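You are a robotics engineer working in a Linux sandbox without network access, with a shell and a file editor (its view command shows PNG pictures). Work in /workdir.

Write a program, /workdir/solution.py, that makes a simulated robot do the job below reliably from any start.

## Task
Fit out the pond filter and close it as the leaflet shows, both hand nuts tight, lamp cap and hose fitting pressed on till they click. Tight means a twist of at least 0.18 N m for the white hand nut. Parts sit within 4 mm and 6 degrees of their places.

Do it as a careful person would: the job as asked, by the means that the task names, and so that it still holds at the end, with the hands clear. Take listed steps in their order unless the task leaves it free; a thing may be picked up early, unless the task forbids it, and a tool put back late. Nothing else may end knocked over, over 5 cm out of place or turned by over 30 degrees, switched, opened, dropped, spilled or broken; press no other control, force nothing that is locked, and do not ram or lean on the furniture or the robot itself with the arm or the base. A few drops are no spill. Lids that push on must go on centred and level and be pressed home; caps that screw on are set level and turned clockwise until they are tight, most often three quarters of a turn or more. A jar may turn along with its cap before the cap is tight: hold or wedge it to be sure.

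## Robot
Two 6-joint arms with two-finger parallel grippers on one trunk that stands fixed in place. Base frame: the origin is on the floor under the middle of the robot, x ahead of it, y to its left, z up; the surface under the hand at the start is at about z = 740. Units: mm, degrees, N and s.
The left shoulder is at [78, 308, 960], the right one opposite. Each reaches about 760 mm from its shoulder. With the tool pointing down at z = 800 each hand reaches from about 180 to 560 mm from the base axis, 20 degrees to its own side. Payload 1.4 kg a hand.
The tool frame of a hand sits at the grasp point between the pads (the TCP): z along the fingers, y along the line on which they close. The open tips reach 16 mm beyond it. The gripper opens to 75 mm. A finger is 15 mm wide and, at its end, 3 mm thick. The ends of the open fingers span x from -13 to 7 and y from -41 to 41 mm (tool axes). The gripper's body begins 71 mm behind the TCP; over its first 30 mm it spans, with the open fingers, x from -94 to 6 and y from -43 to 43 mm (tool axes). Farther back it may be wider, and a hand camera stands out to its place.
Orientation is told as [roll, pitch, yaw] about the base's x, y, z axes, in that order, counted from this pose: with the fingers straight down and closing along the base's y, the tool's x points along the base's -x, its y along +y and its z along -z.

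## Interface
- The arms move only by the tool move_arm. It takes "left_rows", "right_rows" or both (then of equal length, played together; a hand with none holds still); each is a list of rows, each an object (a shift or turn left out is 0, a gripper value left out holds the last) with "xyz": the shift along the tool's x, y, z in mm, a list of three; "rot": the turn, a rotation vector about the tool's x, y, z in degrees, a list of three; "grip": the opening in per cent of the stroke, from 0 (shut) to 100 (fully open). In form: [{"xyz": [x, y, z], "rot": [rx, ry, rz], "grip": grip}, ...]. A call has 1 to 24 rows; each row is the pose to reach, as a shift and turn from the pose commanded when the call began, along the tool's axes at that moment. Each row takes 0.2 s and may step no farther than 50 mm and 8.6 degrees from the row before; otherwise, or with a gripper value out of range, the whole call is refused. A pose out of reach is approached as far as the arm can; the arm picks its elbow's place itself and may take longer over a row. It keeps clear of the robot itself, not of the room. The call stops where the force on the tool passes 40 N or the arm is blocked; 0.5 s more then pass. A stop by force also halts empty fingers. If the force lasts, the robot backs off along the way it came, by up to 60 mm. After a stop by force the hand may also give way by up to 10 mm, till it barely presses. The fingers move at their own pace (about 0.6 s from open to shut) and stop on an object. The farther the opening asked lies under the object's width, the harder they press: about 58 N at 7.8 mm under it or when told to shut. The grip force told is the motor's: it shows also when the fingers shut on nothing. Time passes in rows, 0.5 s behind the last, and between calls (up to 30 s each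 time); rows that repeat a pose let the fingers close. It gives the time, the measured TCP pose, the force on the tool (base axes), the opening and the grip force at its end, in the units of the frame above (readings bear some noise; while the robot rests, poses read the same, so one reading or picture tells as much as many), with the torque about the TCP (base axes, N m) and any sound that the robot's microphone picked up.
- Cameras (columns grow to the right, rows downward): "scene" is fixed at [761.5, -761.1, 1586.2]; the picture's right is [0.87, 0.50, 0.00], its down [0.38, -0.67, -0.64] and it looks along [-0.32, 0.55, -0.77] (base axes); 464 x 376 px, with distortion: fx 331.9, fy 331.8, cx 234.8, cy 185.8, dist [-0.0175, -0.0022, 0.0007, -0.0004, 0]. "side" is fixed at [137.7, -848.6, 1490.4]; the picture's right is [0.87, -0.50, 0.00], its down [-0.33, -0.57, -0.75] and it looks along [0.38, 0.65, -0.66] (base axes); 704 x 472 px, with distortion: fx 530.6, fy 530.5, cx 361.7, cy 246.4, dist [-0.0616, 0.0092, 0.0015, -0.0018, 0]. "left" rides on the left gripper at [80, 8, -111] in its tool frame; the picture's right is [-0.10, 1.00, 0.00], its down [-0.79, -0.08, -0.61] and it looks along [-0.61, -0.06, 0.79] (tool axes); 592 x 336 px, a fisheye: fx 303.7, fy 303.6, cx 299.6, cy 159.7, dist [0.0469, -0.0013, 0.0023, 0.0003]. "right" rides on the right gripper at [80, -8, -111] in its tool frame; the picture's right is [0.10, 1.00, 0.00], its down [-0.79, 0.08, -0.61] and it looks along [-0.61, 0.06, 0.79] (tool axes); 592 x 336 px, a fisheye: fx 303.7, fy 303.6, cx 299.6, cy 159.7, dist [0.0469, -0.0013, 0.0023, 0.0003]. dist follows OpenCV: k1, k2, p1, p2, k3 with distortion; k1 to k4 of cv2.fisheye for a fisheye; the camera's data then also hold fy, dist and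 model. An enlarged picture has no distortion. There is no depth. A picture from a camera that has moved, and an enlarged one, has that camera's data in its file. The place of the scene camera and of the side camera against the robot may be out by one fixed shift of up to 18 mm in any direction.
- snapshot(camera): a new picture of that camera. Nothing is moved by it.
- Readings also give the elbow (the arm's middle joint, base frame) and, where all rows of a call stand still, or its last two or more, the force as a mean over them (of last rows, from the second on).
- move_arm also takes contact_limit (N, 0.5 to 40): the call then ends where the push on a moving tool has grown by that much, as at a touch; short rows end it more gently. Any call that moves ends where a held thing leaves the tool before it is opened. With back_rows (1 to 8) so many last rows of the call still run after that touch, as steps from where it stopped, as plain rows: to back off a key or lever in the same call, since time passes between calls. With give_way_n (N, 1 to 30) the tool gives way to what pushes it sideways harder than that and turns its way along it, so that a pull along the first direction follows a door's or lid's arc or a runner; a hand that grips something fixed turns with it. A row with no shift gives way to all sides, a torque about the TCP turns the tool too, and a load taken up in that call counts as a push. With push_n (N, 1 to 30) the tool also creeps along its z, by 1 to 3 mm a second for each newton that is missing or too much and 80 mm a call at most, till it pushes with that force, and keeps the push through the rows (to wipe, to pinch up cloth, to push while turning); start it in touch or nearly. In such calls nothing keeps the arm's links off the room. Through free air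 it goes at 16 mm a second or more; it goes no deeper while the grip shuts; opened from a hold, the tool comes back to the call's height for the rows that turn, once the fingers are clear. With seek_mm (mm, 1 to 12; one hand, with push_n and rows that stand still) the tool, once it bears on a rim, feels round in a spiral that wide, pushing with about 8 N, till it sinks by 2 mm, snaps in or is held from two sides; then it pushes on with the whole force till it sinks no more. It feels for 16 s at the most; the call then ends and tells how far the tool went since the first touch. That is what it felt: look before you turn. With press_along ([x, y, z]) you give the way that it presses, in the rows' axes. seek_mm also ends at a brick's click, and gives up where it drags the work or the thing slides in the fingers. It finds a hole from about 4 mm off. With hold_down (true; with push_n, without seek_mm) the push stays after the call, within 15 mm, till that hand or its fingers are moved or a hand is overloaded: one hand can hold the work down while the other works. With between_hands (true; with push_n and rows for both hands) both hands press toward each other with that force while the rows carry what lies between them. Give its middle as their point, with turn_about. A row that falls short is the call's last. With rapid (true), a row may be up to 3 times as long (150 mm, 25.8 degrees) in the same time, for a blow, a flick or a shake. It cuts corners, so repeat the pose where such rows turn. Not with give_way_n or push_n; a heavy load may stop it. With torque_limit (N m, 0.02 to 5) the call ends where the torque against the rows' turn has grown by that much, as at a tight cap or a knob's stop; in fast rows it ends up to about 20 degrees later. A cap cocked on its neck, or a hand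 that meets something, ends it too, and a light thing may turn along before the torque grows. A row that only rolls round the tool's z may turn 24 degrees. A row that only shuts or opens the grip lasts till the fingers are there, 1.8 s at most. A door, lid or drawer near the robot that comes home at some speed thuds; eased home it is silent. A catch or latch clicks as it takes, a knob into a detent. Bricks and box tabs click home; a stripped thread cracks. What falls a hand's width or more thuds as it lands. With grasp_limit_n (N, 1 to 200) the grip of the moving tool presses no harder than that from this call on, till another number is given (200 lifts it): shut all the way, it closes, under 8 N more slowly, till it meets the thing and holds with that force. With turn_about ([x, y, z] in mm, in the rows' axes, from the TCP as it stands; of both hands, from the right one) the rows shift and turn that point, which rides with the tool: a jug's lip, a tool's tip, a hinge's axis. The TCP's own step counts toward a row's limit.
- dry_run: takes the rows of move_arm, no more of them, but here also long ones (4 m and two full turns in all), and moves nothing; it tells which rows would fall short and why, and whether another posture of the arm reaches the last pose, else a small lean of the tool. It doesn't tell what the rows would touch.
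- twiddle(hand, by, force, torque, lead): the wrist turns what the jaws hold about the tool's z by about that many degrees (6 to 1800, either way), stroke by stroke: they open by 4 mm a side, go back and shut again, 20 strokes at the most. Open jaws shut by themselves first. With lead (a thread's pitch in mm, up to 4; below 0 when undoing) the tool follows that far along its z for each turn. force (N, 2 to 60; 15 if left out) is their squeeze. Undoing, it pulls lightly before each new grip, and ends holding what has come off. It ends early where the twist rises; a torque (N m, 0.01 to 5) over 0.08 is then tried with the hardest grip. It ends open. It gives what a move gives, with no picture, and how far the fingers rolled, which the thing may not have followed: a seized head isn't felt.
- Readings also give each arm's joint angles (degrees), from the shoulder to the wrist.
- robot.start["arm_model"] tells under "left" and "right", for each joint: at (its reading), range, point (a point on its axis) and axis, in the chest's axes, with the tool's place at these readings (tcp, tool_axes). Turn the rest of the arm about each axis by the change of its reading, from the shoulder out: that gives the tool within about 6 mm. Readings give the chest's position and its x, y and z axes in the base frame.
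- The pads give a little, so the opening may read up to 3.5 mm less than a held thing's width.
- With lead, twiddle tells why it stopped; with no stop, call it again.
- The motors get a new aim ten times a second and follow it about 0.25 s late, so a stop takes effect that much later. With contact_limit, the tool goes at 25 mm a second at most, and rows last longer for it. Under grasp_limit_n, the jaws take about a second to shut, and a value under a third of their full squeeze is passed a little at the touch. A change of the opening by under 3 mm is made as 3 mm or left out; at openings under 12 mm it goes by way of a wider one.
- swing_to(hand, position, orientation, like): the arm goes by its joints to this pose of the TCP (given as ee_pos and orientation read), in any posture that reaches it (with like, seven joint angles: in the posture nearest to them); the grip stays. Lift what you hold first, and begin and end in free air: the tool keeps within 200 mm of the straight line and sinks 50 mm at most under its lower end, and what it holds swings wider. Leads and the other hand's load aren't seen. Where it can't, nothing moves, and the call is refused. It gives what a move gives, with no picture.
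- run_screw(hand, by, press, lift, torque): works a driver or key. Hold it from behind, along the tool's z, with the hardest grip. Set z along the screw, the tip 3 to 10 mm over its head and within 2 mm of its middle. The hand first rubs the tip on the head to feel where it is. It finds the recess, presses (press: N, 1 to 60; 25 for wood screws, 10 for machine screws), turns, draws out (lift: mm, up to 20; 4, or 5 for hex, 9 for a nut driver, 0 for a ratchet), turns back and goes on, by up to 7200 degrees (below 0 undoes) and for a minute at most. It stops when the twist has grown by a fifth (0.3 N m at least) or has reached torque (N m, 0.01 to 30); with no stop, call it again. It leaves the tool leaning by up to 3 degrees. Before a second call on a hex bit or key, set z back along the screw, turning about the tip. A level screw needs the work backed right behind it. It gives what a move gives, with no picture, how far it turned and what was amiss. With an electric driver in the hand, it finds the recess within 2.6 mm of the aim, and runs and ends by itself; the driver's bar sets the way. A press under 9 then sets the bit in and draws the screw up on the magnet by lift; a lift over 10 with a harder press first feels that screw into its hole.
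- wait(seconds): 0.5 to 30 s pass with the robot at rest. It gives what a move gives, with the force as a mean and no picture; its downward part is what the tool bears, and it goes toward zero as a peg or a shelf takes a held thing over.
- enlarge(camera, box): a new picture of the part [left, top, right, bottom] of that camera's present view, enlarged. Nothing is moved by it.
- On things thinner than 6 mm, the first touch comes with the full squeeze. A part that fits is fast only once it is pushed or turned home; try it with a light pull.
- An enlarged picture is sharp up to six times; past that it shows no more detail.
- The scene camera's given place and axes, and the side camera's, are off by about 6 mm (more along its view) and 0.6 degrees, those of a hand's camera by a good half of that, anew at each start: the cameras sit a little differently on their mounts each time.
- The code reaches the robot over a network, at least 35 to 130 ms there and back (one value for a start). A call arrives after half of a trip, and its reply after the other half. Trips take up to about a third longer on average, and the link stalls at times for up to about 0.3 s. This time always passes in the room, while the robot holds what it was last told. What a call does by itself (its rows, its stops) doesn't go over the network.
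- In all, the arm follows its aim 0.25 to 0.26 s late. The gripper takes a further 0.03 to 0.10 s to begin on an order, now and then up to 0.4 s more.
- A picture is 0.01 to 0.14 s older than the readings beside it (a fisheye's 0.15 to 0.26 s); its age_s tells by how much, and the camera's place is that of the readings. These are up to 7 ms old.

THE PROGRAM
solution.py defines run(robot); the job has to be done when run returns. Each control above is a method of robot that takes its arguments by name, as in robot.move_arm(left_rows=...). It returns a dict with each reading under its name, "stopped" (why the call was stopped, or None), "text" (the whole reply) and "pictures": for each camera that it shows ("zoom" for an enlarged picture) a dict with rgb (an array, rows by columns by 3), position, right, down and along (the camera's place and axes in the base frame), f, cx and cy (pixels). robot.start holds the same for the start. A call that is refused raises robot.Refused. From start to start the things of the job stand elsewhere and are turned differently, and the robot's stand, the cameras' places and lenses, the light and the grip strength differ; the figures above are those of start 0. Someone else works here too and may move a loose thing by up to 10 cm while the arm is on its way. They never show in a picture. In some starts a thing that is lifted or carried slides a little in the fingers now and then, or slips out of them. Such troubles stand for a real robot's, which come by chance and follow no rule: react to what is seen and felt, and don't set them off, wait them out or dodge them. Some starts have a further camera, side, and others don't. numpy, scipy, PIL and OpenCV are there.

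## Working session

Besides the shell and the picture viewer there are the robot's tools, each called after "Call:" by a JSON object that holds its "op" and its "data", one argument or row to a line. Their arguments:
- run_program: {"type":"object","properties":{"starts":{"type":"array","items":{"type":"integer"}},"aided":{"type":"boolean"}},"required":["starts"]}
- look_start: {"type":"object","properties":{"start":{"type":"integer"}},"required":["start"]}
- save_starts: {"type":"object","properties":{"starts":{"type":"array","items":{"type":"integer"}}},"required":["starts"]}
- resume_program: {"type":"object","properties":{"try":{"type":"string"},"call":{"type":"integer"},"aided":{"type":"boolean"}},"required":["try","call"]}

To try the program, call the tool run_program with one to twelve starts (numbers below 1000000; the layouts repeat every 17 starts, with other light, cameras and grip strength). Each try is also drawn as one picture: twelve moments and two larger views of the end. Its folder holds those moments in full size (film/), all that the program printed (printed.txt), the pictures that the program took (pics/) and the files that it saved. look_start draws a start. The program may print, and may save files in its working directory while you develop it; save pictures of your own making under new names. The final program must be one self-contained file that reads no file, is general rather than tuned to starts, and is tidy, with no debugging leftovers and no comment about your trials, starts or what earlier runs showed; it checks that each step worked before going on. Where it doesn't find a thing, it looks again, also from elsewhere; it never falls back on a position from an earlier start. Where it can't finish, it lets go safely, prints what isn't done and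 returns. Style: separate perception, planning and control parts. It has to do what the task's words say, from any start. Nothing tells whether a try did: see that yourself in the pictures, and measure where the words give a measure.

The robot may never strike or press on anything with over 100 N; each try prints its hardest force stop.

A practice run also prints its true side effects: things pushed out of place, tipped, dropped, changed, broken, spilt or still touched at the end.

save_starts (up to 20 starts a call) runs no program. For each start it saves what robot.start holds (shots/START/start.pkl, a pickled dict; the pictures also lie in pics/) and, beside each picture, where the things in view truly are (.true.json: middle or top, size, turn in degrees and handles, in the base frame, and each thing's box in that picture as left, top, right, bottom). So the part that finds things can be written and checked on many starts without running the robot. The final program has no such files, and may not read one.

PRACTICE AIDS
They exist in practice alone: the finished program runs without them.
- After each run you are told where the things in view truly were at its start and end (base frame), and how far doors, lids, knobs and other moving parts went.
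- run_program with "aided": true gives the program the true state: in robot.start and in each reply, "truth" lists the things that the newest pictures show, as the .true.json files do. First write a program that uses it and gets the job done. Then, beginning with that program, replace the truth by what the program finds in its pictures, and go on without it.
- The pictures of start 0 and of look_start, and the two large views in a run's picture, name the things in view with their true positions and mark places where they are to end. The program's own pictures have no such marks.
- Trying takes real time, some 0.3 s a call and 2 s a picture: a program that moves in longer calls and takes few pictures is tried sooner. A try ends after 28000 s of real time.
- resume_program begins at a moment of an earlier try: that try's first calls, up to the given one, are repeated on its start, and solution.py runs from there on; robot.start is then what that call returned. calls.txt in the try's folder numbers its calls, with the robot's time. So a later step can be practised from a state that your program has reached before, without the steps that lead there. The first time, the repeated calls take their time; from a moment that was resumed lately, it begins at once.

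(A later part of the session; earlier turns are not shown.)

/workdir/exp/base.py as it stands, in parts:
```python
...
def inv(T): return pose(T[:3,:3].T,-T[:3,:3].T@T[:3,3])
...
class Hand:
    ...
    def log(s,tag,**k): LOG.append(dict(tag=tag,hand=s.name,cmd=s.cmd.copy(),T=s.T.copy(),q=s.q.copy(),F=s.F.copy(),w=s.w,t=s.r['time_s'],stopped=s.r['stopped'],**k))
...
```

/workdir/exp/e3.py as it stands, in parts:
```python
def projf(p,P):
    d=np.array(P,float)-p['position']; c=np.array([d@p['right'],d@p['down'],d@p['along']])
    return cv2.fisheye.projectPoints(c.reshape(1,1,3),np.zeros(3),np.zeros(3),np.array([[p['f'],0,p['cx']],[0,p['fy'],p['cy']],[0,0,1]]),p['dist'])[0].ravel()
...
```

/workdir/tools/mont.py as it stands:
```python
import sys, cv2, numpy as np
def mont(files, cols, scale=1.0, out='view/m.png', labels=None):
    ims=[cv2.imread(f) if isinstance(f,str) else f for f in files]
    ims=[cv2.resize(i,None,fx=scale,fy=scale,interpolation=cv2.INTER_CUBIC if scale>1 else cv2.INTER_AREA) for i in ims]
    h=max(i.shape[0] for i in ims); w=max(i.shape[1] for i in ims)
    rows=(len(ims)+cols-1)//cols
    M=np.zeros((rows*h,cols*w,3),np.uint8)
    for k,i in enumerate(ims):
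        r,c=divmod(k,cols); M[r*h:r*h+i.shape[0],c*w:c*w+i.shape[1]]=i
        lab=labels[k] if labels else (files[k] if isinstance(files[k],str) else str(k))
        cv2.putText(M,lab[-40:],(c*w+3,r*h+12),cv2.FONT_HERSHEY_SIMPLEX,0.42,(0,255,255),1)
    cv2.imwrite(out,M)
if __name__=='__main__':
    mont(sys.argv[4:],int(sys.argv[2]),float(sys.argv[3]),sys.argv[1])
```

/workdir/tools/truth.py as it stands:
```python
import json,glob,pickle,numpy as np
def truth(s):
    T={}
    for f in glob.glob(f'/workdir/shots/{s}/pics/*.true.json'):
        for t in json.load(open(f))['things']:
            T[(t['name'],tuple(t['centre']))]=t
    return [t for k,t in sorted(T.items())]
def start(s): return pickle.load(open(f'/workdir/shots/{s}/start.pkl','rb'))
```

View /workdir/view/m.png

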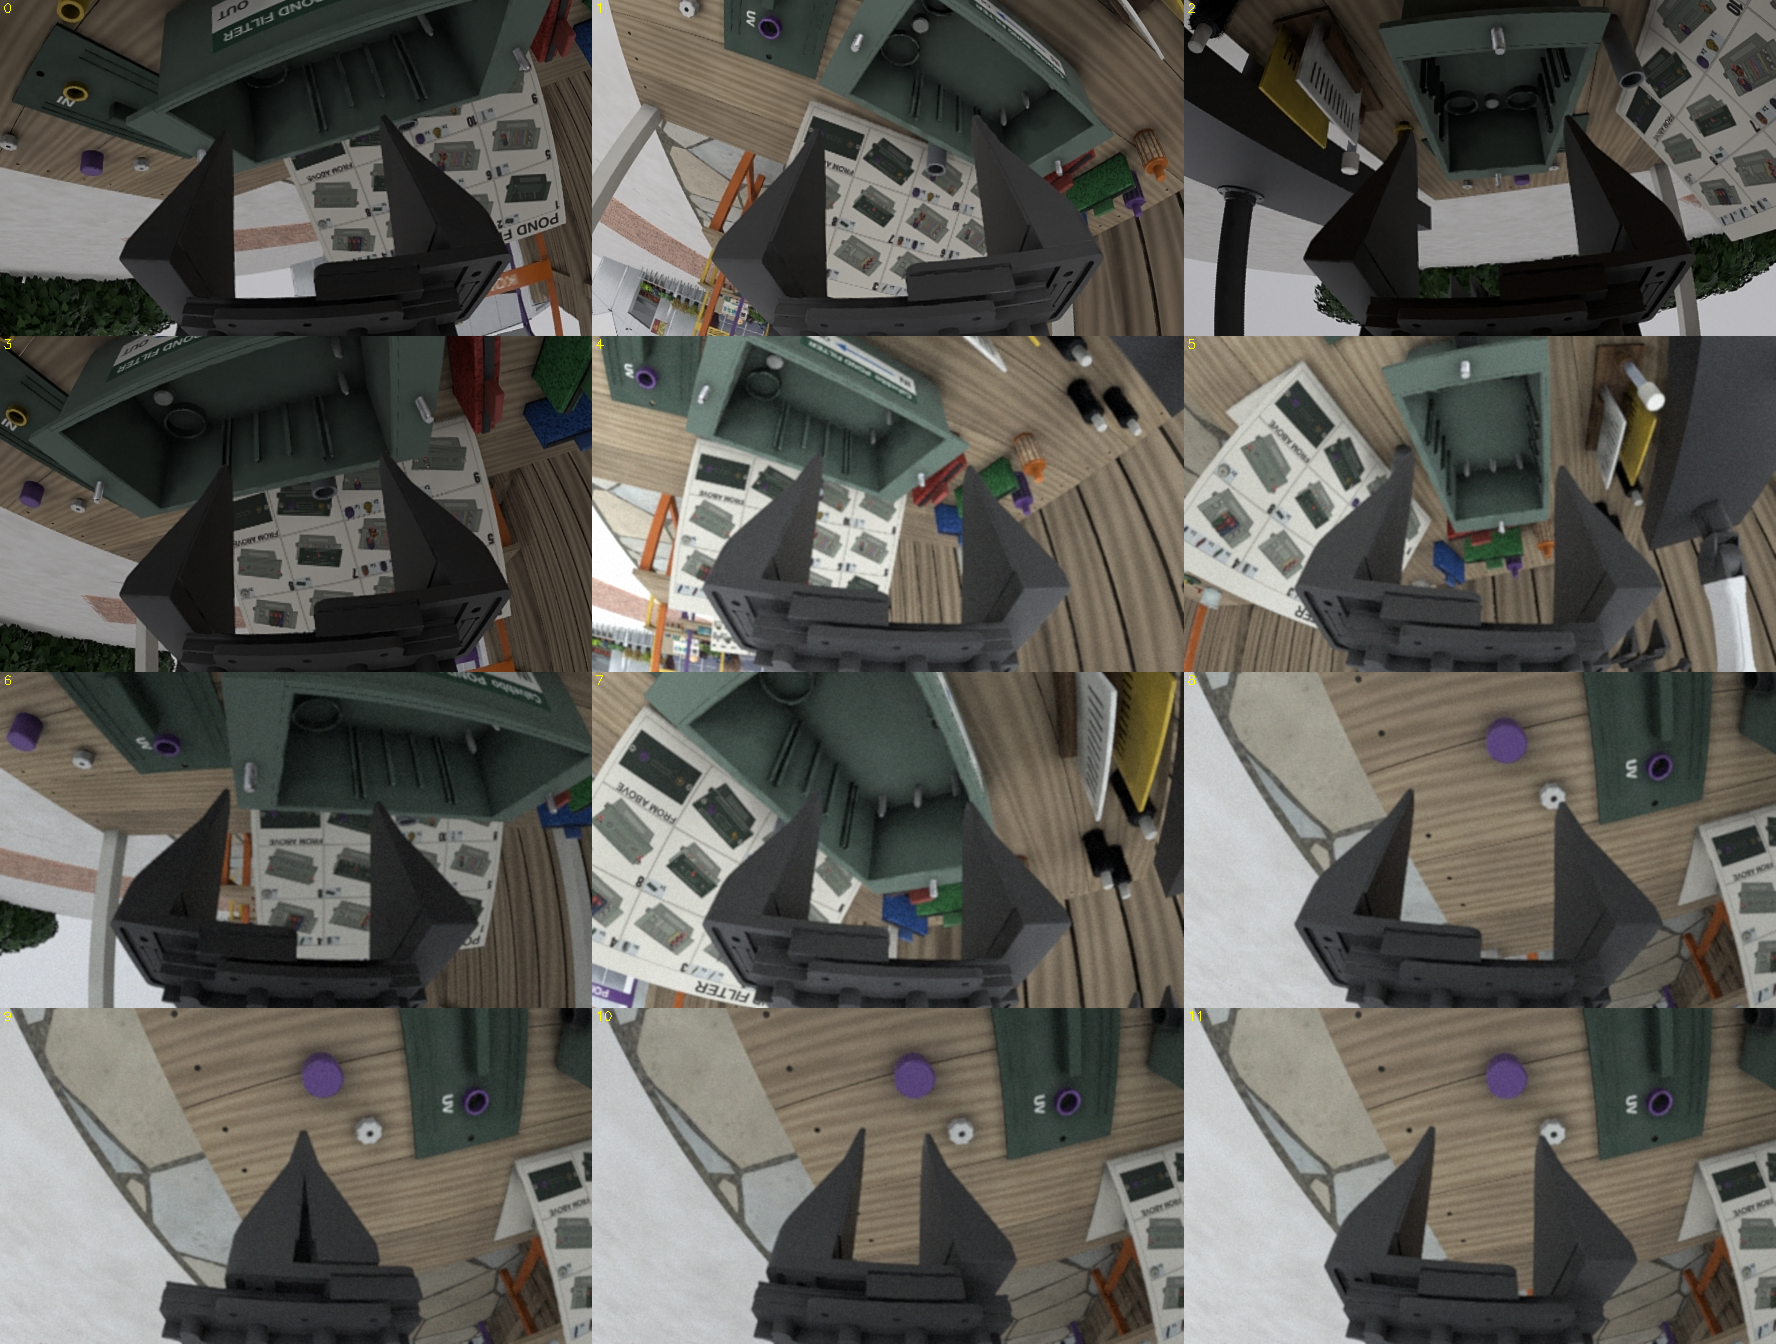

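View /workdir/view/m2.png

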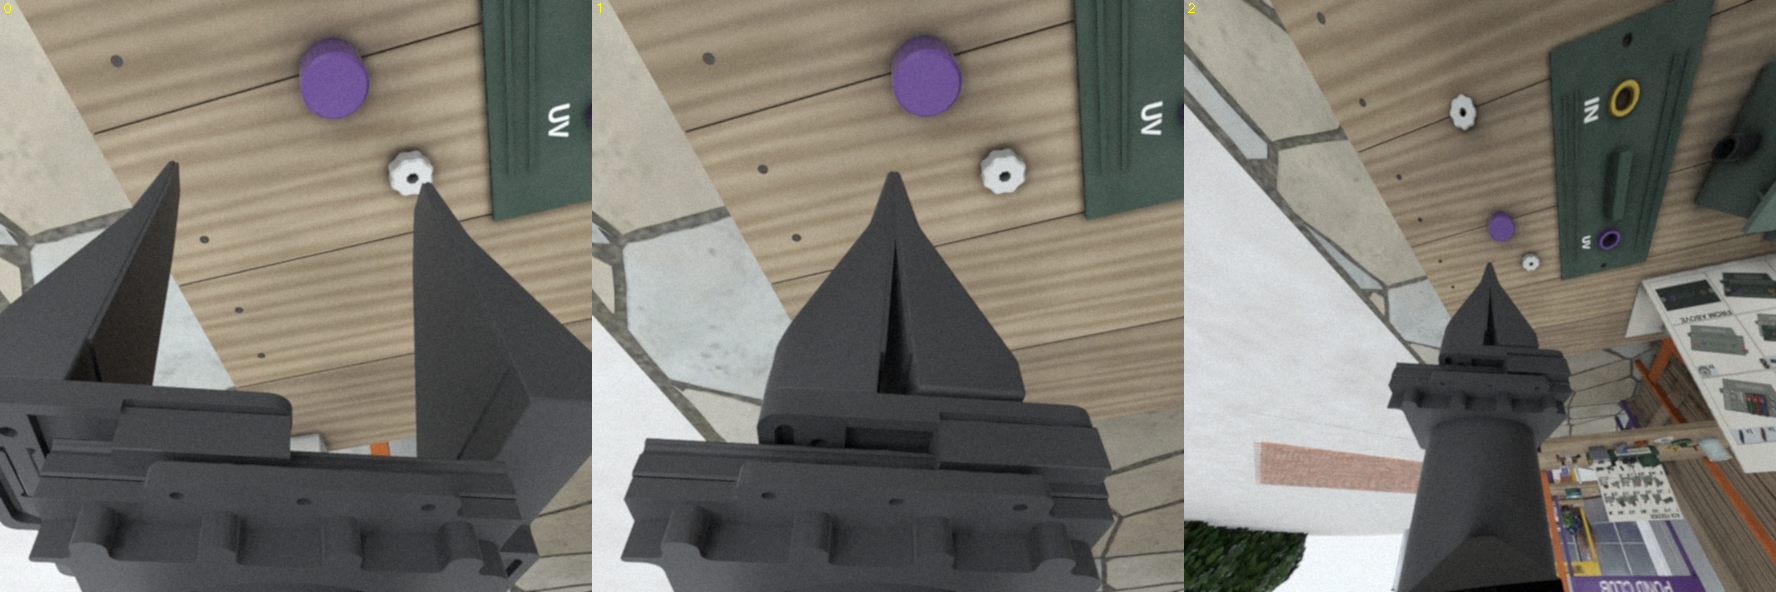

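```bash
cd /workdir; mkdir -p src; cat > src/a_head.py <<'EOF'
"""Fits out the pond filter and closes it as its leaflet shows.

The file has four parts: the shapes of the things, perception (model fitting in pictures and a
filter that keeps the map and the arms' calibration), planning (grasps and free paths) and
control (the arms, and the steps of the job). Lengths are in mm, angles in radians.
"""
import itertools

import cv2
import numpy as np
from scipy.spatial import ConvexHull
from scipy.spatial.transform import Rotation

# ======================================================================================
# Geometry
# ======================================================================================

DEG = np.pi / 180
X, Y, Z = np.eye(3)
FINGERS_DOWN = np.diag([-1.0, 1.0, -1.0])


def rotation(vector):
    return cv2.Rodrigues(np.array(vector, float))[0]


def rotation_vector(matrix):
    return Rotation.from_matrix(matrix).as_rotvec()


def pose(place=(0, 0, 0), turn=None):
    result = np.eye(4)
    result[:3, 3] = place
    if turn is not None:
        result[:3, :3] = turn
    return result


def upright(place, yaw=0.0):
    return pose(place, rotation(Z * yaw))


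def inverse(frame):
    return pose(-frame[:3, :3].T @ frame[:3, 3], frame[:3, :3].T)


def apply(frame, points):
    return np.asarray(points) @ frame[:3, :3].T + frame[:3, 3]


def shifted(frame, shift):
    return pose(frame[:3, 3] + shift, frame[:3, :3])


def nudged(frame, step):
    """The frame, shifted and turned by a six-vector along its own axes."""
    return frame @ pose(step[:3], rotation(step[3:]))


def step_between(start, end):
    relative = inverse(start) @ end
    return np.r_[relative[:3, 3], rotation_vector(relative[:3, :3])]


def blend(start, end, share):
    turn = rotation_vector(start[:3, :3].T @ end[:3, :3])
    return pose(start[:3, 3] + share * (end[:3, 3] - start[:3, 3]), start[:3, :3] @ rotation(share * turn))


def adjoint(frame):
    """Maps a small step along the frame's axes to the same step along its parent's axes."""
    result = np.kron(np.eye(2), frame[:3, :3])
    result[:3, 3:] = np.cross(frame[:3, 3], frame[:3, :3].T).T
    return result


def unit(vectors):
    return vectors / np.maximum(np.linalg.norm(vectors, axis=-1, keepdims=True), 1e-9)


def yaw_of(frame):
    return np.arctan2(frame[1, 0], frame[0, 0])


def angle_between(a, b):
    return np.arccos(np.clip(unit(a) @ unit(b), -1, 1))


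def tool_pose(place, yaw, tilt=0.0):
    """A hand that heads along yaw, its fingers tilted from straight down toward that heading."""
    return pose(place, rotation(Z * yaw) @ rotation(-Y * tilt) @ FINGERS_DOWN)


def spread(lengths, angles):
    """Covariance of a step, from standard deviations in mm and in degrees."""
    return np.diag(np.r_[np.broadcast_to(lengths, 3), np.broadcast_to(angles, 3) * DEG] ** 2)

EOF
cat > src/b_solids.py <<'EOF'

# ======================================================================================
# Shapes
# ======================================================================================

EDGE_SPACING = 1.5


class Solid:
    """A convex piece of one material, with points along those edges that a camera may see."""

    def __init__(self, corners, material, lines=(), sharp=True):
        self.corners = np.array(corners, float)
        self.material = material
        self.sharp = sharp
        planes = np.unique(ConvexHull(self.corners).equations.round(6), axis=0)
        self.normals, self.offsets = planes[:, :3], -planes[:, 3]
        self.centre = (self.corners.min(0) + self.corners.max(0)) / 2
        self.radius = np.linalg.norm(self.corners - self.centre, axis=1).max()
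        self.lines = [self.along(*line) for line in lines]

    @staticmethod
    def along(start, end):
        count = max(2, int(np.linalg.norm(end - start) / EDGE_SPACING))
        shares = (np.arange(count)[:, None] + 0.5) / count
        return np.c_[start + shares * (end - start), np.tile((end - start) / count, (count, 1))]

    def edges(self, eye):
        """Rows of a point and the way to the next point."""
        return self.lines

    def distance(self, points):
        return (points @ self.normals.T - self.offsets).max(-1)


class Box(Solid):
    def __init__(self, xs, ys, zs, material, sharp=True):
        self.low, self.high = np.sort(np.array([xs, ys, zs], float)).T
        corners = np.array(list(itertools.product(xs, ys, zs)), float)
        pairs = [(a, b) for a, b in itertools.combinations(corners, 2) if (a != b).sum() == 1]
        super().__init__(corners, material, pairs, sharp)

    def distance(self, points):
        beyond = np.maximum(self.low - points, points - self.high)
        return np.linalg.norm(np.maximum(beyond, 0), axis=-1) + np.minimum(beyond.max(-1), 0)


class Round(Solid):
    """A cylinder or a cone's frustum about the z of its frame."""

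    def __init__(self, radii, zs, material, frame=np.eye(4), sharp=True):
        self.radii, self.zs, self.frame = np.broadcast_to(radii, 2).astype(float), zs, frame
        super().__init__(np.vstack([self.circle(r, z, 24)[:, :3] for r, z in zip(self.radii, zs)]), material,
                         sharp=sharp)
        self.lines = [self.circle(r, z, max(16, int(2 * np.pi * r / EDGE_SPACING))) for r, z in zip(self.radii, zs)]

    def circle(self, radius, z, count):
        angles = np.arange(count) * 2 * np.pi / count
        out = np.c_[np.cos(angles), np.sin(angles), np.zeros(count)] * radius
        return np.c_[apply(self.frame, out + Z * z), np.cross(Z, out) @ self.frame[:3, :3].T * 2 * np.pi / count]

    def edges(self, eye):
        eye = apply(inverse(self.frame), eye)
        radius_at_eye = self.radii[0] + np.diff(self.radii)[0] * (eye[2] - self.zs[0]) / np.diff(self.zs)[0]
        cosine = radius_at_eye / max(np.hypot(*eye[:2]), 1e-6)
        outline = []
        for side in (-1, 1) if abs(cosine) < 1 else ():
            angle = np.arctan2(eye[1], eye[0]) + side * np.arccos(cosine)
            ends = [(r * np.cos(angle), r * np.sin(angle), z) for r, z in zip(self.radii, self.zs)]
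            outline.append(self.along(*apply(self.frame, ends)))
        return self.lines + outline

    def distance(self, points):
        local = apply(inverse(self.frame), points)
        out = np.hypot(local[..., 0], local[..., 1]) - self.radii.max()
        up = np.maximum(self.zs[0] - local[..., 2], local[..., 2] - self.zs[1])
        return np.hypot(np.maximum(out, 0), np.maximum(up, 0)) + np.minimum(np.maximum(out, up), 0)


class Shape:
    """Solids that move as one. Marks are seen, like print or the mouth of a hole, but not felt."""

    def __init__(self, solids, marks=()):
        self.solids = list(solids)
        self.seen = self.solids + list(marks)
        self.corners = np.vstack([solid.corners for solid in self.solids])
        self.low, self.high = self.corners.min(0), self.corners.max(0)
        self.centre = (self.low + self.high) / 2
        self.radius = np.linalg.norm(self.corners - self.centre, axis=1).max()

    def edges(self, eye):
        return np.vstack([line for solid in self.seen if solid.sharp for line in solid.edges(eye)])

    def distance(self, points):
        return np.min([solid.distance(points) for solid in self.solids], axis=0)


def at(x, y=0.0):
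    return pose((x, y, 0))


def both(half):
    return -half, half


def mouth(radius, z, material, frame=np.eye(4)):
    return Round(radius, (z - 0.05, z + 0.05), material, frame)

EOF
cat > src/c_shapes.py <<'EOF'

TABLE_Z = 740.0
FLOOR, RIM, LID_TOP = 4.0, 108.0, 113.0
STUD_X, INLET_X, OUTLET_X, ROW_Y = 142.0, -96.0, 85.0, 46.0
DIVIDER_XS = (-64.0, 42.0)
PAD_XS = (-44.0, -11.0, 22.0)


def tank_shape():
    solids = [Box(both(125), both(75), (0, FLOOR), "tank"),
              Round(13, (125, 150), "black", pose((0, 0, 30), rotation(Y * 90 * DEG))),
              Round((10.5, 10.5), (FLOOR, 16), "grey", at(OUTLET_X))]
    marks = [Box(both(70), (-75.1, -75), (35, 70), "label")]
    for side in (-1, 1):
        solids += [Box(both(125), (70 * side, 75 * side), (0, RIM - 5), "tank"),
                   Box((120 * side, 125 * side), both(75), (0, RIM - 5), "tank"),
                   Box(both(120), (70 * side, 79 * side), (RIM - 5, RIM), "tank"),
                   Box((120 * side, 156 * side), both(79), (RIM - 5, RIM), "tank"),
                   Round(4, (RIM, 128), "steel", at(STUD_X * side))]
        marks += [Box((x + gap - 1.5, x + gap + 1.5), (65 * side, 70 * side), (FLOOR, 88), "tank", sharp=False)
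                  for x in DIVIDER_XS for gap in both(4)]
        marks += [Box((x - 2.25, x + 2.25), (65 * side, 70 * side), (FLOOR, 72), "tank", sharp=False)
                  for x in (-27.5, 5.5)]
        marks += [Round(25, (FLOOR, 14), "tank", at(OUTLET_X, ROW_Y * side), sharp=False)]
    solids += [Round(4, (FLOOR, 28), "grey", at(INLET_X, y)) for y in (-ROW_Y, 0, ROW_Y)]
    return Shape(solids, marks)


def lid_shape():
    return Shape([Box(both(156), both(79), (0, 5), "lid"),
                  Box(both(45), both(7), (5, 30), "lid"),
                  Round(15, (5, 12), "yellow", at(INLET_X)),
                  Round(16, (5, 17), "purple", at(OUTLET_X))],
                 [mouth(10.5, 12, "any", at(INLET_X)), mouth(13, 17, "any", at(OUTLET_X))]
                 + [mouth(5, 5, "any", at(x)) for x in both(STUD_X)])


def divider_shape(colour):
    return Shape([Box(both(2), both(69), (0, 88), colour)])


def pad_shape(colour):
    return Shape([Box(both(13), both(68.5), (0, 70), colour),
                  Box(both(5), both(68.5), (70, 74), "dark"),
                  Box(both(5), both(22), (74, 94), colour)])


def brush_shape():
    return Shape([Round(20, (0, 70), "black"), Round(8, (70, 92), "white")])


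def cartridge_shape(colour):
    return Shape([Round(21, (0, 5), colour), Round(20.5, (5, 67), "any", sharp=False),
                  Round(21, (67, 72), colour), Round(8, (72, 92), colour)])


def standpipe_shape():
    return Shape([Round(15, (0, 88), "pipe")], [mouth(11.5, 88, "any")])


def lamp_shape():
    return Shape([Round(7, (0, 84), "glass"), Round(12, (84, 106), "white")])


def nut_shape():
    return Shape([Round(8, (0, 7), "any", sharp=False), Round(14.2, (7, 19), "white")], [mouth(4, 19, "any")])


def cap_shape():
    return Shape([Round(20, (0, 34), "purple")])


def fitting_shape():
    return Shape([Round(10, (0, 12), "yellow"), Round(17, (12, 18), "yellow"), Round(12, (18, 46), "yellow")])

EOF
cat > src/d_vision.py <<'EOF'

# ======================================================================================
# Perception: pictures and model fitting
# ======================================================================================

# Colour of a face that looks up, beside wood of the colour given; the least and the most of that
# brightness that the material shows; how far its hue strays.
MATERIALS = {
    "any": ((128, 128, 128), 1e-3, 1e3, 10.0),
    "wood": ((170, 146, 120), 0.45, 1.3, 0.035),
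    "tank": ((118, 140, 128), 0.15, 1.25, 0.035),
    "lid": ((72, 96, 84), 0.35, 1.3, 0.04),
    "label": ((230, 230, 228), 0.3, 1.3, 0.05),
    "steel": ((220, 220, 222), 0.35, 1.3, 0.05),
    "grey": ((170, 172, 170), 0.3, 1.3, 0.06),
    "pipe": ((140, 145, 152), 0.35, 1.3, 0.035),
    "white": ((238, 236, 232), 0.45, 1.4, 0.04),
    "glass": ((210, 215, 240), 0.45, 1.3, 0.05),
    "black": ((30, 30, 32), 0.05, 1.7, 0.1),
    "dark": ((66, 66, 68), 0.3, 1.5, 0.08),
    "hand": ((80, 80, 84), 0.15, 1.8, 0.05),
    "yellow": ((222, 186, 60), 0.35, 1.3, 0.07),
    "orange": ((222, 126, 56), 0.35, 1.3, 0.06),
    "purple": ((140, 92, 180), 0.35, 1.3, 0.07),
    "red": ((180, 60, 54), 0.3, 1.4, 0.1),
    "green": ((64, 136, 70), 0.3, 1.4, 0.1),
    "blue": ((56, 96, 176), 0.3, 1.4, 0.1),
    "rack": ((104, 74, 52), 0.3, 1.3, 0.05),
}
MATERIAL_INDEX = {name: index for index, name in enumerate(MATERIALS)}
COLOURS, DIMMEST, BRIGHTEST, HUE_SPREAD = (np.array(column, np.float32) for column in zip(*MATERIALS.values()))
ANY, HAND = MATERIAL_INDEX["any"], MATERIAL_INDEX["hand"]


def likeness(colours, materials):
    """How well colours fit materials, from 0 to 1, whatever the shade."""
    wanted = COLOURS[materials]
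    level = (colours * wanted).sum(-1) / (wanted * wanted).sum(-1)
    stray = ((colours - level[..., None] * wanted) ** 2).sum(-1)
    stray /= 16 + HUE_SPREAD[materials] ** 2 * (colours * colours).sum(-1)
    level = np.maximum(level, 1e-3)
    beyond = np.log(np.maximum(1, np.maximum(DIMMEST[materials] / level, level / BRIGHTEST[materials])))
    return 1 / (1 + stray / 3 + (beyond / 0.25) ** 2) ** 2


def shaded(materials, normals):
    return COLOURS[materials] * (0.62 + 0.38 * np.clip(normals[:, 2:], -0.5, 1))


def cast(bodies, origin, directions):
    """Depth, material, normal and body number of what each ray meets first."""
    count = len(directions)
    depth, material = np.full(count, np.inf), np.full(count, ANY)
    normal, owner = np.zeros((count, 3)), np.full(count, -1)
    for number, (shape, frame) in enumerate(bodies):
        eye, rays = apply(inverse(frame), origin), directions @ frame[:3, :3]
        middle = shape.centre - eye
        near = np.flatnonzero(middle @ middle - (rays @ middle) ** 2 < (shape.radius + 1) ** 2)
        rays = rays[near]
        for solid in shape.seen if len(near) else ():
            middle = solid.centre - eye
            some = np.flatnonzero(middle @ middle - (rays @ middle) ** 2 < solid.radius ** 2)
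            if not len(some):
                continue
            slope = rays[some] @ solid.normals.T + 1e-12
            reach = (solid.offsets - solid.normals @ eye) / slope
            entries = np.where(slope < 0, reach, -np.inf)
            entry, which = entries.max(1), near[some]
            hit = (entry > 0) & (entry < np.where(slope > 0, reach, np.inf).min(1)) & (entry < depth[which])
            which = which[hit]
            depth[which], material[which], owner[which] = entry[hit], MATERIAL_INDEX[solid.material], number
            normal[which] = solid.normals[entries[hit].argmax(1)] @ frame[:3, :3].T
    return depth, material, normal, owner


class Picture:
    """A picture without distortion. Its frame is the best guess of where the camera truly was."""

    def __init__(self, data):
        self.raw = data["rgb"].astype(np.float32)
        self.rgb = self.raw
        self.size = np.array(self.raw.shape[1::-1])
        self.focal, self.middle = data["f"], np.array([data["cx"], data["cy"]])
        left, _, right = np.linalg.svd(np.column_stack([data["right"], data["down"], data["along"]]))
        self.told = pose(data["position"], left @ right)
        self.frame = self.told

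    def pixels(self, local):
        return local[..., :2] / np.maximum(local[..., 2:], 1.0) * self.focal + self.middle

    def project(self, points):
        return self.pixels(apply(inverse(self.frame), points))

    def rays(self, pixels):
        return unit(np.c_[(pixels - self.middle) / self.focal, np.ones(len(pixels))]) @ self.frame[:3, :3].T

    def shows(self, pixels, margin=2):
        return ((pixels >= margin) & (pixels <= self.size - 1 - margin)).all(-1)

    def cast(self, bodies, pixels):
        return cast(bodies, self.frame[:3, 3], self.rays(pixels))

    def sample(self, image, pixels):
        """The image's values at a two-dimensional array of pixels."""
        return cv2.remap(image, pixels.astype(np.float32), None, cv2.INTER_LINEAR, borderMode=cv2.BORDER_REPLICATE)

    def grid(self, count):
        shares = (np.arange(count) + 0.5) / count
        return np.stack(np.meshgrid(shares, shares), -1).reshape(-1, 2) * self.size

    def balance(self, bodies):
        """Takes out exposure and colour cast by comparing the picture with what it should show."""
        pixels = self.grid(28)
        _, material, normal, _ = self.cast(bodies, pixels)
        seen = self.sample(cv2.blur(self.raw, (5, 5)), pixels[None])[0]
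        usable = np.isin(material, [MATERIAL_INDEX[name] for name in ("wood", "tank", "lid")])
        usable &= (normal[:, 2] > 0.7) & (seen.max(1) < 250) & (seen.min(1) > 8)
        if usable.sum() < 12:
            return
        ratios = np.log(COLOURS[material[usable]] / seen[usable])
        casts = ratios - ratios.mean(1, keepdims=True)
        support = (np.linalg.norm(casts[:, None] - casts, axis=2) < 0.05).sum(1)
        support = support * np.exp(-(casts ** 2).sum(1) / 0.06)
        agreeing = np.linalg.norm(casts - casts[support.argmax()], axis=1) < 0.07
        gain = np.median(casts[agreeing], axis=0) + np.percentile(ratios[agreeing].mean(1), 35)
        self.rgb = np.minimum(self.raw * np.exp(gain).astype(np.float32), 300)


class Outline:
    """The edges of one body that a picture should show, with what lies to either side of them."""

    def __init__(self, picture, shape, frame, others, spacing=5.0, most=500):
        self.picture = picture
        view = inverse(picture.frame) @ frame
        edges = shape.edges(inverse(view)[:3, 3])
        local = apply(view, edges[:, :3])
        pixels = picture.pixels(local)
        way = picture.pixels(local + 0.1 * edges[:, 3:] @ view[:3, :3].T) - pixels
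        keep = np.flatnonzero(picture.shows(pixels, 4) & (local[:, 2] > 30))
        run = np.cumsum(np.minimum(10 * np.linalg.norm(way[keep], axis=1), 4 * spacing))
        spacing = max(spacing, run[-1] / (4 * most)) if len(run) else spacing
        keep = keep[np.flatnonzero(np.diff(run // spacing, prepend=-1))]
        pixels, across = pixels[keep], unit(way[keep]) @ [[0, 1], [-1, 0]]
        distance = np.linalg.norm(local[keep], axis=1)
        aside = across * np.maximum(1.5, 0.5 * picture.focal / distance)[:, None]
        hits = picture.cast([(shape, frame)] + others, np.vstack([pixels - aside, pixels + aside, pixels]))
        depth, material, normal, owner = (part.reshape(3, len(keep), *part.shape[1:]) for part in hits)
        crease = (normal[0] * normal[1]).sum(1) < 0.7
        visible = (depth[2] > distance - 1.2) & (owner[:2] == 0).any(0)
        visible &= ~((owner[:2] != 0) & (depth[:2] < distance - 3)).any(0)
        visible &= (material[0] != material[1]) | (crease & (material[0] != ANY))
        self.points, self.across = edges[keep[visible], :3], across[visible]
        self.materials = material[:2, visible]
        shades = [shaded(material[side, visible], normal[side, visible]).sum(1) for side in (0, 1)]
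        self.brightening = np.log(shades[1] / shades[0]) * (self.materials != ANY).all(0)
        self.view = view

    def pixels(self, view):
        return self.picture.pixels(apply(view, self.points))

    def motion(self, view):
        """How a step of the body moves the points in the picture: points by 2 by 6."""
        local = apply(view, self.points)
        slopes = np.zeros((len(local), 2, 3))
        slopes[:, 0, 0] = slopes[:, 1, 1] = 1
        slopes[:, :, 2] = -local[:, :2] / local[:, 2:]
        slopes = (slopes * (self.picture.focal / local[:, 2, None, None])) @ view[:3, :3]
        return np.concatenate([slopes, np.cross(self.points[:, None], slopes)], axis=2)

    def candidates(self, reach):
        """Along each point's normal: the offsets of the likeliest edges, and their weights."""
        picture = self.picture
        offsets = np.arange(-reach - 3, reach + 3.1, 0.5)
        line = self.pixels(self.view)[:, None] + offsets[:, None] * self.across[:, None]
        along = self.across[:, None, ::-1] * [1, -1]
        profile = np.mean([picture.sample(picture.rgb, line + k * along) for k in (-1.5, -0.5, 0.5, 1.5)], axis=0)
        profile = cv2.GaussianBlur(profile, (5, 1), 1.0)
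        slope = np.linalg.norm(profile[:, 2:] - profile[:, :-2], axis=2)
        before, here, after = slope[:, 4:-6], slope[:, 5:-5], slope[:, 6:-4]
        sides = profile[:, 1:-11], profile[:, 11:-1]
        levels = [side.sum(2) + 25 for side in sides]
        strength = (here / (0.012 * (levels[0] + levels[1]) / 2 + 0.8)) ** 2
        weight = strength / (strength + 1.5) * ((here > before) & (here >= after))
        for side, material in zip(sides, self.materials):
            weight *= 0.08 + 0.92 * likeness(side, material[:, None]) ** 0.5
        crossed = [likeness(side, material[:, None]) for side, material in zip(sides[::-1], self.materials)]
        distinct = (self.materials[0] != self.materials[1])[:, None]
        for fit, material in zip(crossed, self.materials):
            weight *= 1 - 0.4 * fit * distinct * (material != ANY)[:, None]
        wrong = (np.abs(self.brightening) > 0.3)[:, None] & (self.brightening[:, None] * (levels[1] - levels[0]) < 0)
        weight *= np.where(wrong, np.where(distinct, 0.5, 0.1), 1)
        place = offsets[6:-6] + 0.25 * np.clip((before - after) / (before + after - 2 * here - 1e-6), -1, 1)
        best = np.argsort(-weight, axis=1)[:, :6]
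        return np.take_along_axis(place, best, 1), np.take_along_axis(weight, best, 1)

    def region_search(self, covariance, rng):
        """The step within the covariance at which the colours to both sides of the edges fit best."""
        picture = self.picture
        useful = np.flatnonzero(self.materials[0] != self.materials[1])
        if len(useful) < 8:
            return np.zeros(6)
        useful = useful[np.linspace(0, len(useful) - 1, min(120, len(useful))).astype(int)]
        start, motion = self.pixels(self.view)[useful], self.motion(self.view)[useful]
        materials, across = self.materials[:, useful], self.across[useful]
        maps = {index: likeness(picture.rgb[::2, ::2], index) * (index != ANY) for index in np.unique(materials)}
        size = np.linalg.svd(start - start.mean(0), compute_uv=False)[1] / len(start) ** 0.5
        information = np.linalg.inv(covariance + 1e-10 * np.eye(6))
        steps = rng.multivariate_normal(np.zeros(6), 1.5 * covariance, 1500)
        for stage, share in enumerate((0.35, 0.25, 0.15, 0.1, 0.05)):
            gap = float(np.clip(share * size, 2, 12))
            pixels = start + np.einsum("pij,sj->spi", motion, steps)
            score = -0.002 * np.einsum("si,ij,sj->s", steps, information, steps)
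            for index, image in maps.items():
                image = cv2.GaussianBlur(image.astype(np.float32), (0, 0), gap / 4)
                for side, sign in ((0, -1), (1, 1)):
                    own = materials[side] == index
                    if own.any() and index != ANY:
                        inner, outer = (picture.sample(image, (pixels[:, own] + s * gap * across[own]) / 2)
                                        for s in (sign, -sign))
                        score += (inner - outer).sum(1) / len(useful)
            elite = steps[np.argsort(-score)[:30]]
            noise = rng.multivariate_normal(np.zeros(6), covariance * (0.3 * 0.55 ** stage) ** 2, 570)
            steps = np.vstack([elite, elite[rng.integers(0, 30, 570)] + noise])
        return elite[:5].mean(0)


class Fit:
    """A body's pose as one picture shows it: the frame, its information and the edges' support."""

    def __init__(self, picture, shape, frame, covariance, others):
        self.frame, self.information, self.gradient = frame, np.zeros((6, 6)), np.zeros(6)
        self.support, self.count = 0.0, 0
        rng = np.random.default_rng(0)
        prior = np.linalg.inv(covariance + 1e-10 * np.eye(6))
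        for stage in range(4):
            outline = Outline(picture, shape, self.frame, others)
            if len(outline.points) < 10:
                self.support = 0.0
                return
            slopes = np.einsum("pi,pij->pj", outline.across, outline.motion(outline.view))
            if stage == 0:
                doubt = np.sqrt(np.mean(np.einsum("pi,ij,pj->p", slopes, covariance, slopes)))
                if doubt > 3.5:
                    self.frame = nudged(frame, outline.region_search(covariance, rng))
                continue
            reach = int(np.clip(3 * doubt + 2, 4, 14)) if stage == 1 else 4
            offsets, weights = outline.candidates(reach)
            gone = step_between(frame, self.frame)
            step = self.settle(slopes, offsets, weights, prior, gone, reach if stage == 1 else 0, rng)
            self.frame = nudged(self.frame, step)
        self.outline, self.count = outline, len(slopes)

    def settle(self, slopes, offsets, weights, prior, gone, reach, rng):
        """The step that brings the most edge points onto candidates, from several beginnings."""
        worth = min(1.0, 60 / len(slopes))
        steps = np.zeros((1, 6))
        if reach:
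            room = np.linalg.inv(prior + slopes.T @ slopes / len(slopes) * (3 / reach) ** 2)
            steps = np.vstack([steps, rng.multivariate_normal(np.zeros(6), room, 11)])
        for width in ([reach / 3, reach / 4, 2, 1.5] if reach else []) + [1.2, 1.0, 0.8, 0.7, 0.6, 0.6]:
            misses = offsets - (steps @ slopes.T)[..., None]
            shares = weights * np.exp(-0.5 * (misses / width) ** 2)
            totals = shares.sum(2)
            trust = totals / (totals + 0.08) * worth / width ** 2
            pull = (shares * misses).sum(2) / (totals + 1e-9)
            information = np.einsum("sp,pi,pj->sij", trust, slopes, slopes, optimize=True)
            gradient = (trust * pull) @ slopes
            steps = steps + np.linalg.solve(information + prior, (gradient - (steps + gone) @ prior)[..., None])[..., 0]
        whole = steps + gone
        best = np.argmax(worth * np.log(totals + 0.08).sum(1) - 0.5 * np.einsum("si,ij,sj->s", whole, prior, whole))
        self.information, self.gradient = information[best], prior @ whole[best]
        near = (weights * np.exp(-0.5 * (misses[best] / 1.2) ** 2)).max(1)
        self.support = float(np.minimum(near / 0.3, 1).mean())
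        self.misses, self.trust = pull[best], trust[best] * width ** 2 / worth
        return steps[best]

EOF
cat > tools/dev.py <<'EOF'
import sys,glob,pickle,time,json
sys.path.insert(0,'/workdir/tools')
from mont import mont
import types
def source(): return ''.join(open(f).read() for f in sorted(glob.glob('/workdir/src/*.py')))
import linecache
_s=source(); open('/tmp/sol_dev.py','w').write(_s)
exec(compile(_s,'/tmp/sol_dev.py','exec'),globals())
np.set_printoptions(precision=2,suppress=True,linewidth=170)
def draw(pic,fits=(),outlines=(),scale=1,raw=False):
    im=np.clip((pic.raw if raw else pic.rgb)[:,:,::-1],0,255).astype(np.uint8).copy()
    im=cv2.resize(im,None,fx=scale,fy=scale,interpolation=cv2.INTER_CUBIC)
    for f in fits:
        if not hasattr(f,'outline'): continue
        for u,t in zip(f.outline.pixels(inverse(pic.frame)@f.frame),f.trust):
            cv2.circle(im,tuple(np.round(((u+.5)*scale-.5)*8).astype(int)),8,(0,255,0) if t>.5 else (0,0,255),-1,cv2.LINE_AA,3)
    for o in outlines:
        for u in o.pixels(o.view): cv2.circle(im,tuple(np.round(((u+.5)*scale-.5)*8).astype(int)),6,(255,255,0),-1,cv2.LINE_AA,3)
    return im
def shape_of(name):
    c=name.split()[0]
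    for k,f in (('tank',tank_shape),('lid',lid_shape),('brush',brush_shape),('standpipe',standpipe_shape),('lamp',lamp_shape),('nut',nut_shape)):
        if k in name: return f()
    for k,f in (('divider',divider_shape),('pad',pad_shape),('cartridge',cartridge_shape)):
        if k in name: return f(c)
def truth_bodies(T):
    return {t['name']+str(i):(shape_of(t['name']),upright([*t['centre'][:2],t['foot_top_z'][0]],t['yaw']*DEG)) for i,t in enumerate(T)}
EOF
cat > exp/t1.py <<'EOF'
import sys; sys.path.insert(0,'/workdir/tools')
from dev import *
from truth import truth
def hand_shape(w):
    S=[Box((-96,8),both(46),(-110,-60),'hand',False)]
    for s in(-1,1):
        S.append(Solid([(x,s*(w/2+y),z) for x,y,z in[(8,-1,17),(8,4,17),(-9,-1,17),(-9,4,17),(9,27,-56),(9,0,-62),(-60,0,-62),(-60,27,-62),(9,27,-72),(-60,27,-72)]],'hand',sharp=False))
    return Shape(S)
TABLE=(Shape([Box((150,850),(-600,650),(700,740),'wood',False)]),np.eye(4))
if __name__=='__main__':
  out={}
  for s in (3,8):
    L=pickle.load(open(f'runs/006_start{s}/log.pkl','rb')); B=truth_bodies(truth(s))
    tk=[k for k in B if 'tank' in k][0]; ims=[]
    for i,l in enumerate([l for l in L if l['tag']=='zoom']):
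        p=Picture(l['pic']); others=[TABLE]+[b for k,b in B.items() if k!=tk]
        t0=time.time()
        for it,cov in enumerate((spread(8,3),spread(2,0.5))):
            hand=(hand_shape(l['w']),p.frame@inverse(p.told)@l['T'])
            p.balance(others+[B[tk],hand])
            A=adjoint(inverse(B[tk][1])@p.frame)
            f=Fit(p,*B[tk],A@cov@A.T,others+[hand])
            if it==1: ims.append(draw(p,[f])); cv2.putText(ims[-1],'%.2f'%f.support,(5,60),0,1.5,(0,255,255),3)
            p.frame=B[tk][1]@inverse(f.frame)@p.frame
        e=step_between(l['T'],p.frame@inverse(p.told)@l['T'])
        if i%6==0: print(s,i,l['hand'],'%.2f %d %.2fs'%(f.support,f.count,time.time()-t0),e[:3],e[3:]/DEG)
        out[s,i]=(p.frame,f.support)
    print(np.array([out[s,i][1] for i in range(72)]))
    mont(ims[::4],6,0.56,f'view/m{s}.png')
  pickle.dump(out,open('view/cams.pkl','wb'))
EOF
python3 exp/t1.py
```

```text
3 0 left 0.66 430 0.36s [-6.61 -2.8  -5.94] [-0.45 -0.95 -0.38]
3 6 left 0.99 328 0.34s [-1.5  -9.38 -2.6 ] [-0.15 -1.32  0.12]
3 12 left 0.58 335 0.36s [-0.41 -6.45 -7.2 ] [ 2.56  0.33 -1.07]
3 18 left 0.93 399 0.41s [-1.03 -2.78 -0.57] [-1.98  1.97  1.39]
3 24 left 0.68 529 0.40s [-7.28  1.78 -5.28] [-1.22  1.03 -0.47]
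3 30 left 0.79 669 0.42s [-0.65 -2.96 -5.56] [-2.37  0.93  1.31]
3 36 right 0.74 647 0.39s [ 5.87 -3.95 -6.35] [0.89 0.79 0.74]
3 42 right 0.91 470 0.39s [ 3.03 -1.76 -8.08] [1.19 0.93 1.2 ]
3 48 right 0.94 434 0.35s [ 5.1  -2.59 -6.41] [-0.14  1.48  1.2 ]
3 54 right 0.85 524 0.43s [-1.49  5.8   0.84] [1.43 0.38 0.71]
3 60 right 0.69 651 0.44s [ 5.94 -4.09 -7.04] [0.64 0.9  0.8 ]
3 66 right 0.90 343 0.38s [ 9.21 -0.61 -9.72] [0.74 0.66 0.86]
[0.66 0.76 0.75 0.94 0.86 0.84 0.99 0.68 0.97 0.77 0.72 0.61 0.58 0.85 0.61 0.87 0.72 0.7  0.93 0.95 0.97 0.79 0.92 0.72 0.68 0.96 0.9  0.59 0.85 0.7  0.79 0.86 0.62
 0.98 0.84 0.64 0.74 0.93 0.65 0.74 0.83 0.67 0.91 0.71 0.82 0.92 0.89 0.65 0.94 0.86 0.5  0.94 0.9  0.92 0.85 0.92 0.85 0.95 0.81 0.82 0.69 0.93 0.71 0.65 0.91 0.73
 0.9  0.87 0.75 0.72 0.71 0.96]
8 0 left 0.67 305 0.30s [ 5.07  2.62 -7.95] [-1.12  0.34  0.01]
8 6 left 0.50 328 0.29s [ 2.32  3.25 -8.71] [-1.8  -0.11 -0.09]
8 12 left 0.89 269 0.32s [-3.16 -0.07 -1.39] [ 0.58  2.03 -0.12]
8 18 left 0.63 306 0.30s [-0.45  1.86  2.25] [-1.11  1.88 -1.1 ]
8 24 left 0.76 374 0.34s [-3.85  0.97 -0.73] [-1.31 -0.   -0.25]
8 30 left 0.88 365 0.37s [-4.6   0.61  4.  ] [-0.59 -1.52  0.15]
8 36 right 0.96 440 0.42s [-0.2  -1.4  -0.29] [-2.67  1.61 -0.42]
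8 42 right 0.91 340 0.43s [ 0.65 -2.05 -0.62] [-2.05  1.96 -0.72]
8 48 right 0.91 206 0.36s [ 2.33 -1.61  1.77] [-2.49  2.7  -1.51]
8 54 right 0.82 485 0.39s [-0.26 -6.18 -0.68] [ 1.01  3.92 -1.43]
8 60 right 0.83 435 0.36s [-0.32 -3.89  0.74] [-1.85  3.53 -1.89]
8 66 right 0.81 400 0.41s [  0.9  -10.27   0.77] [-1.72  3.9  -0.99]
[0.67 0.77 0.54 0.82 0.93 0.87 0.5  0.78 0.75 0.9  0.53 0.91 0.89 0.76 0.62 0.89 0.81 0.82 0.63 0.8  0.84 0.51 0.82 0.85 0.76 0.73 0.82 0.81 0.77 0.89 0.88 0.8  0.79
 0.79 0.88 0.79 0.96 0.89 0.88 0.84 0.61 0.89 0.91 0.81 0.82 0.91 0.62 0.67 0.91 0.91 0.42 0.74 0.89 0.87 0.82 0.65 0.89 0.44 0.92 0.82 0.83 0.75 0.84 0.9  0.7  0.83
 0.81 0.74 0.83 0.73 0.84 0.92]
```

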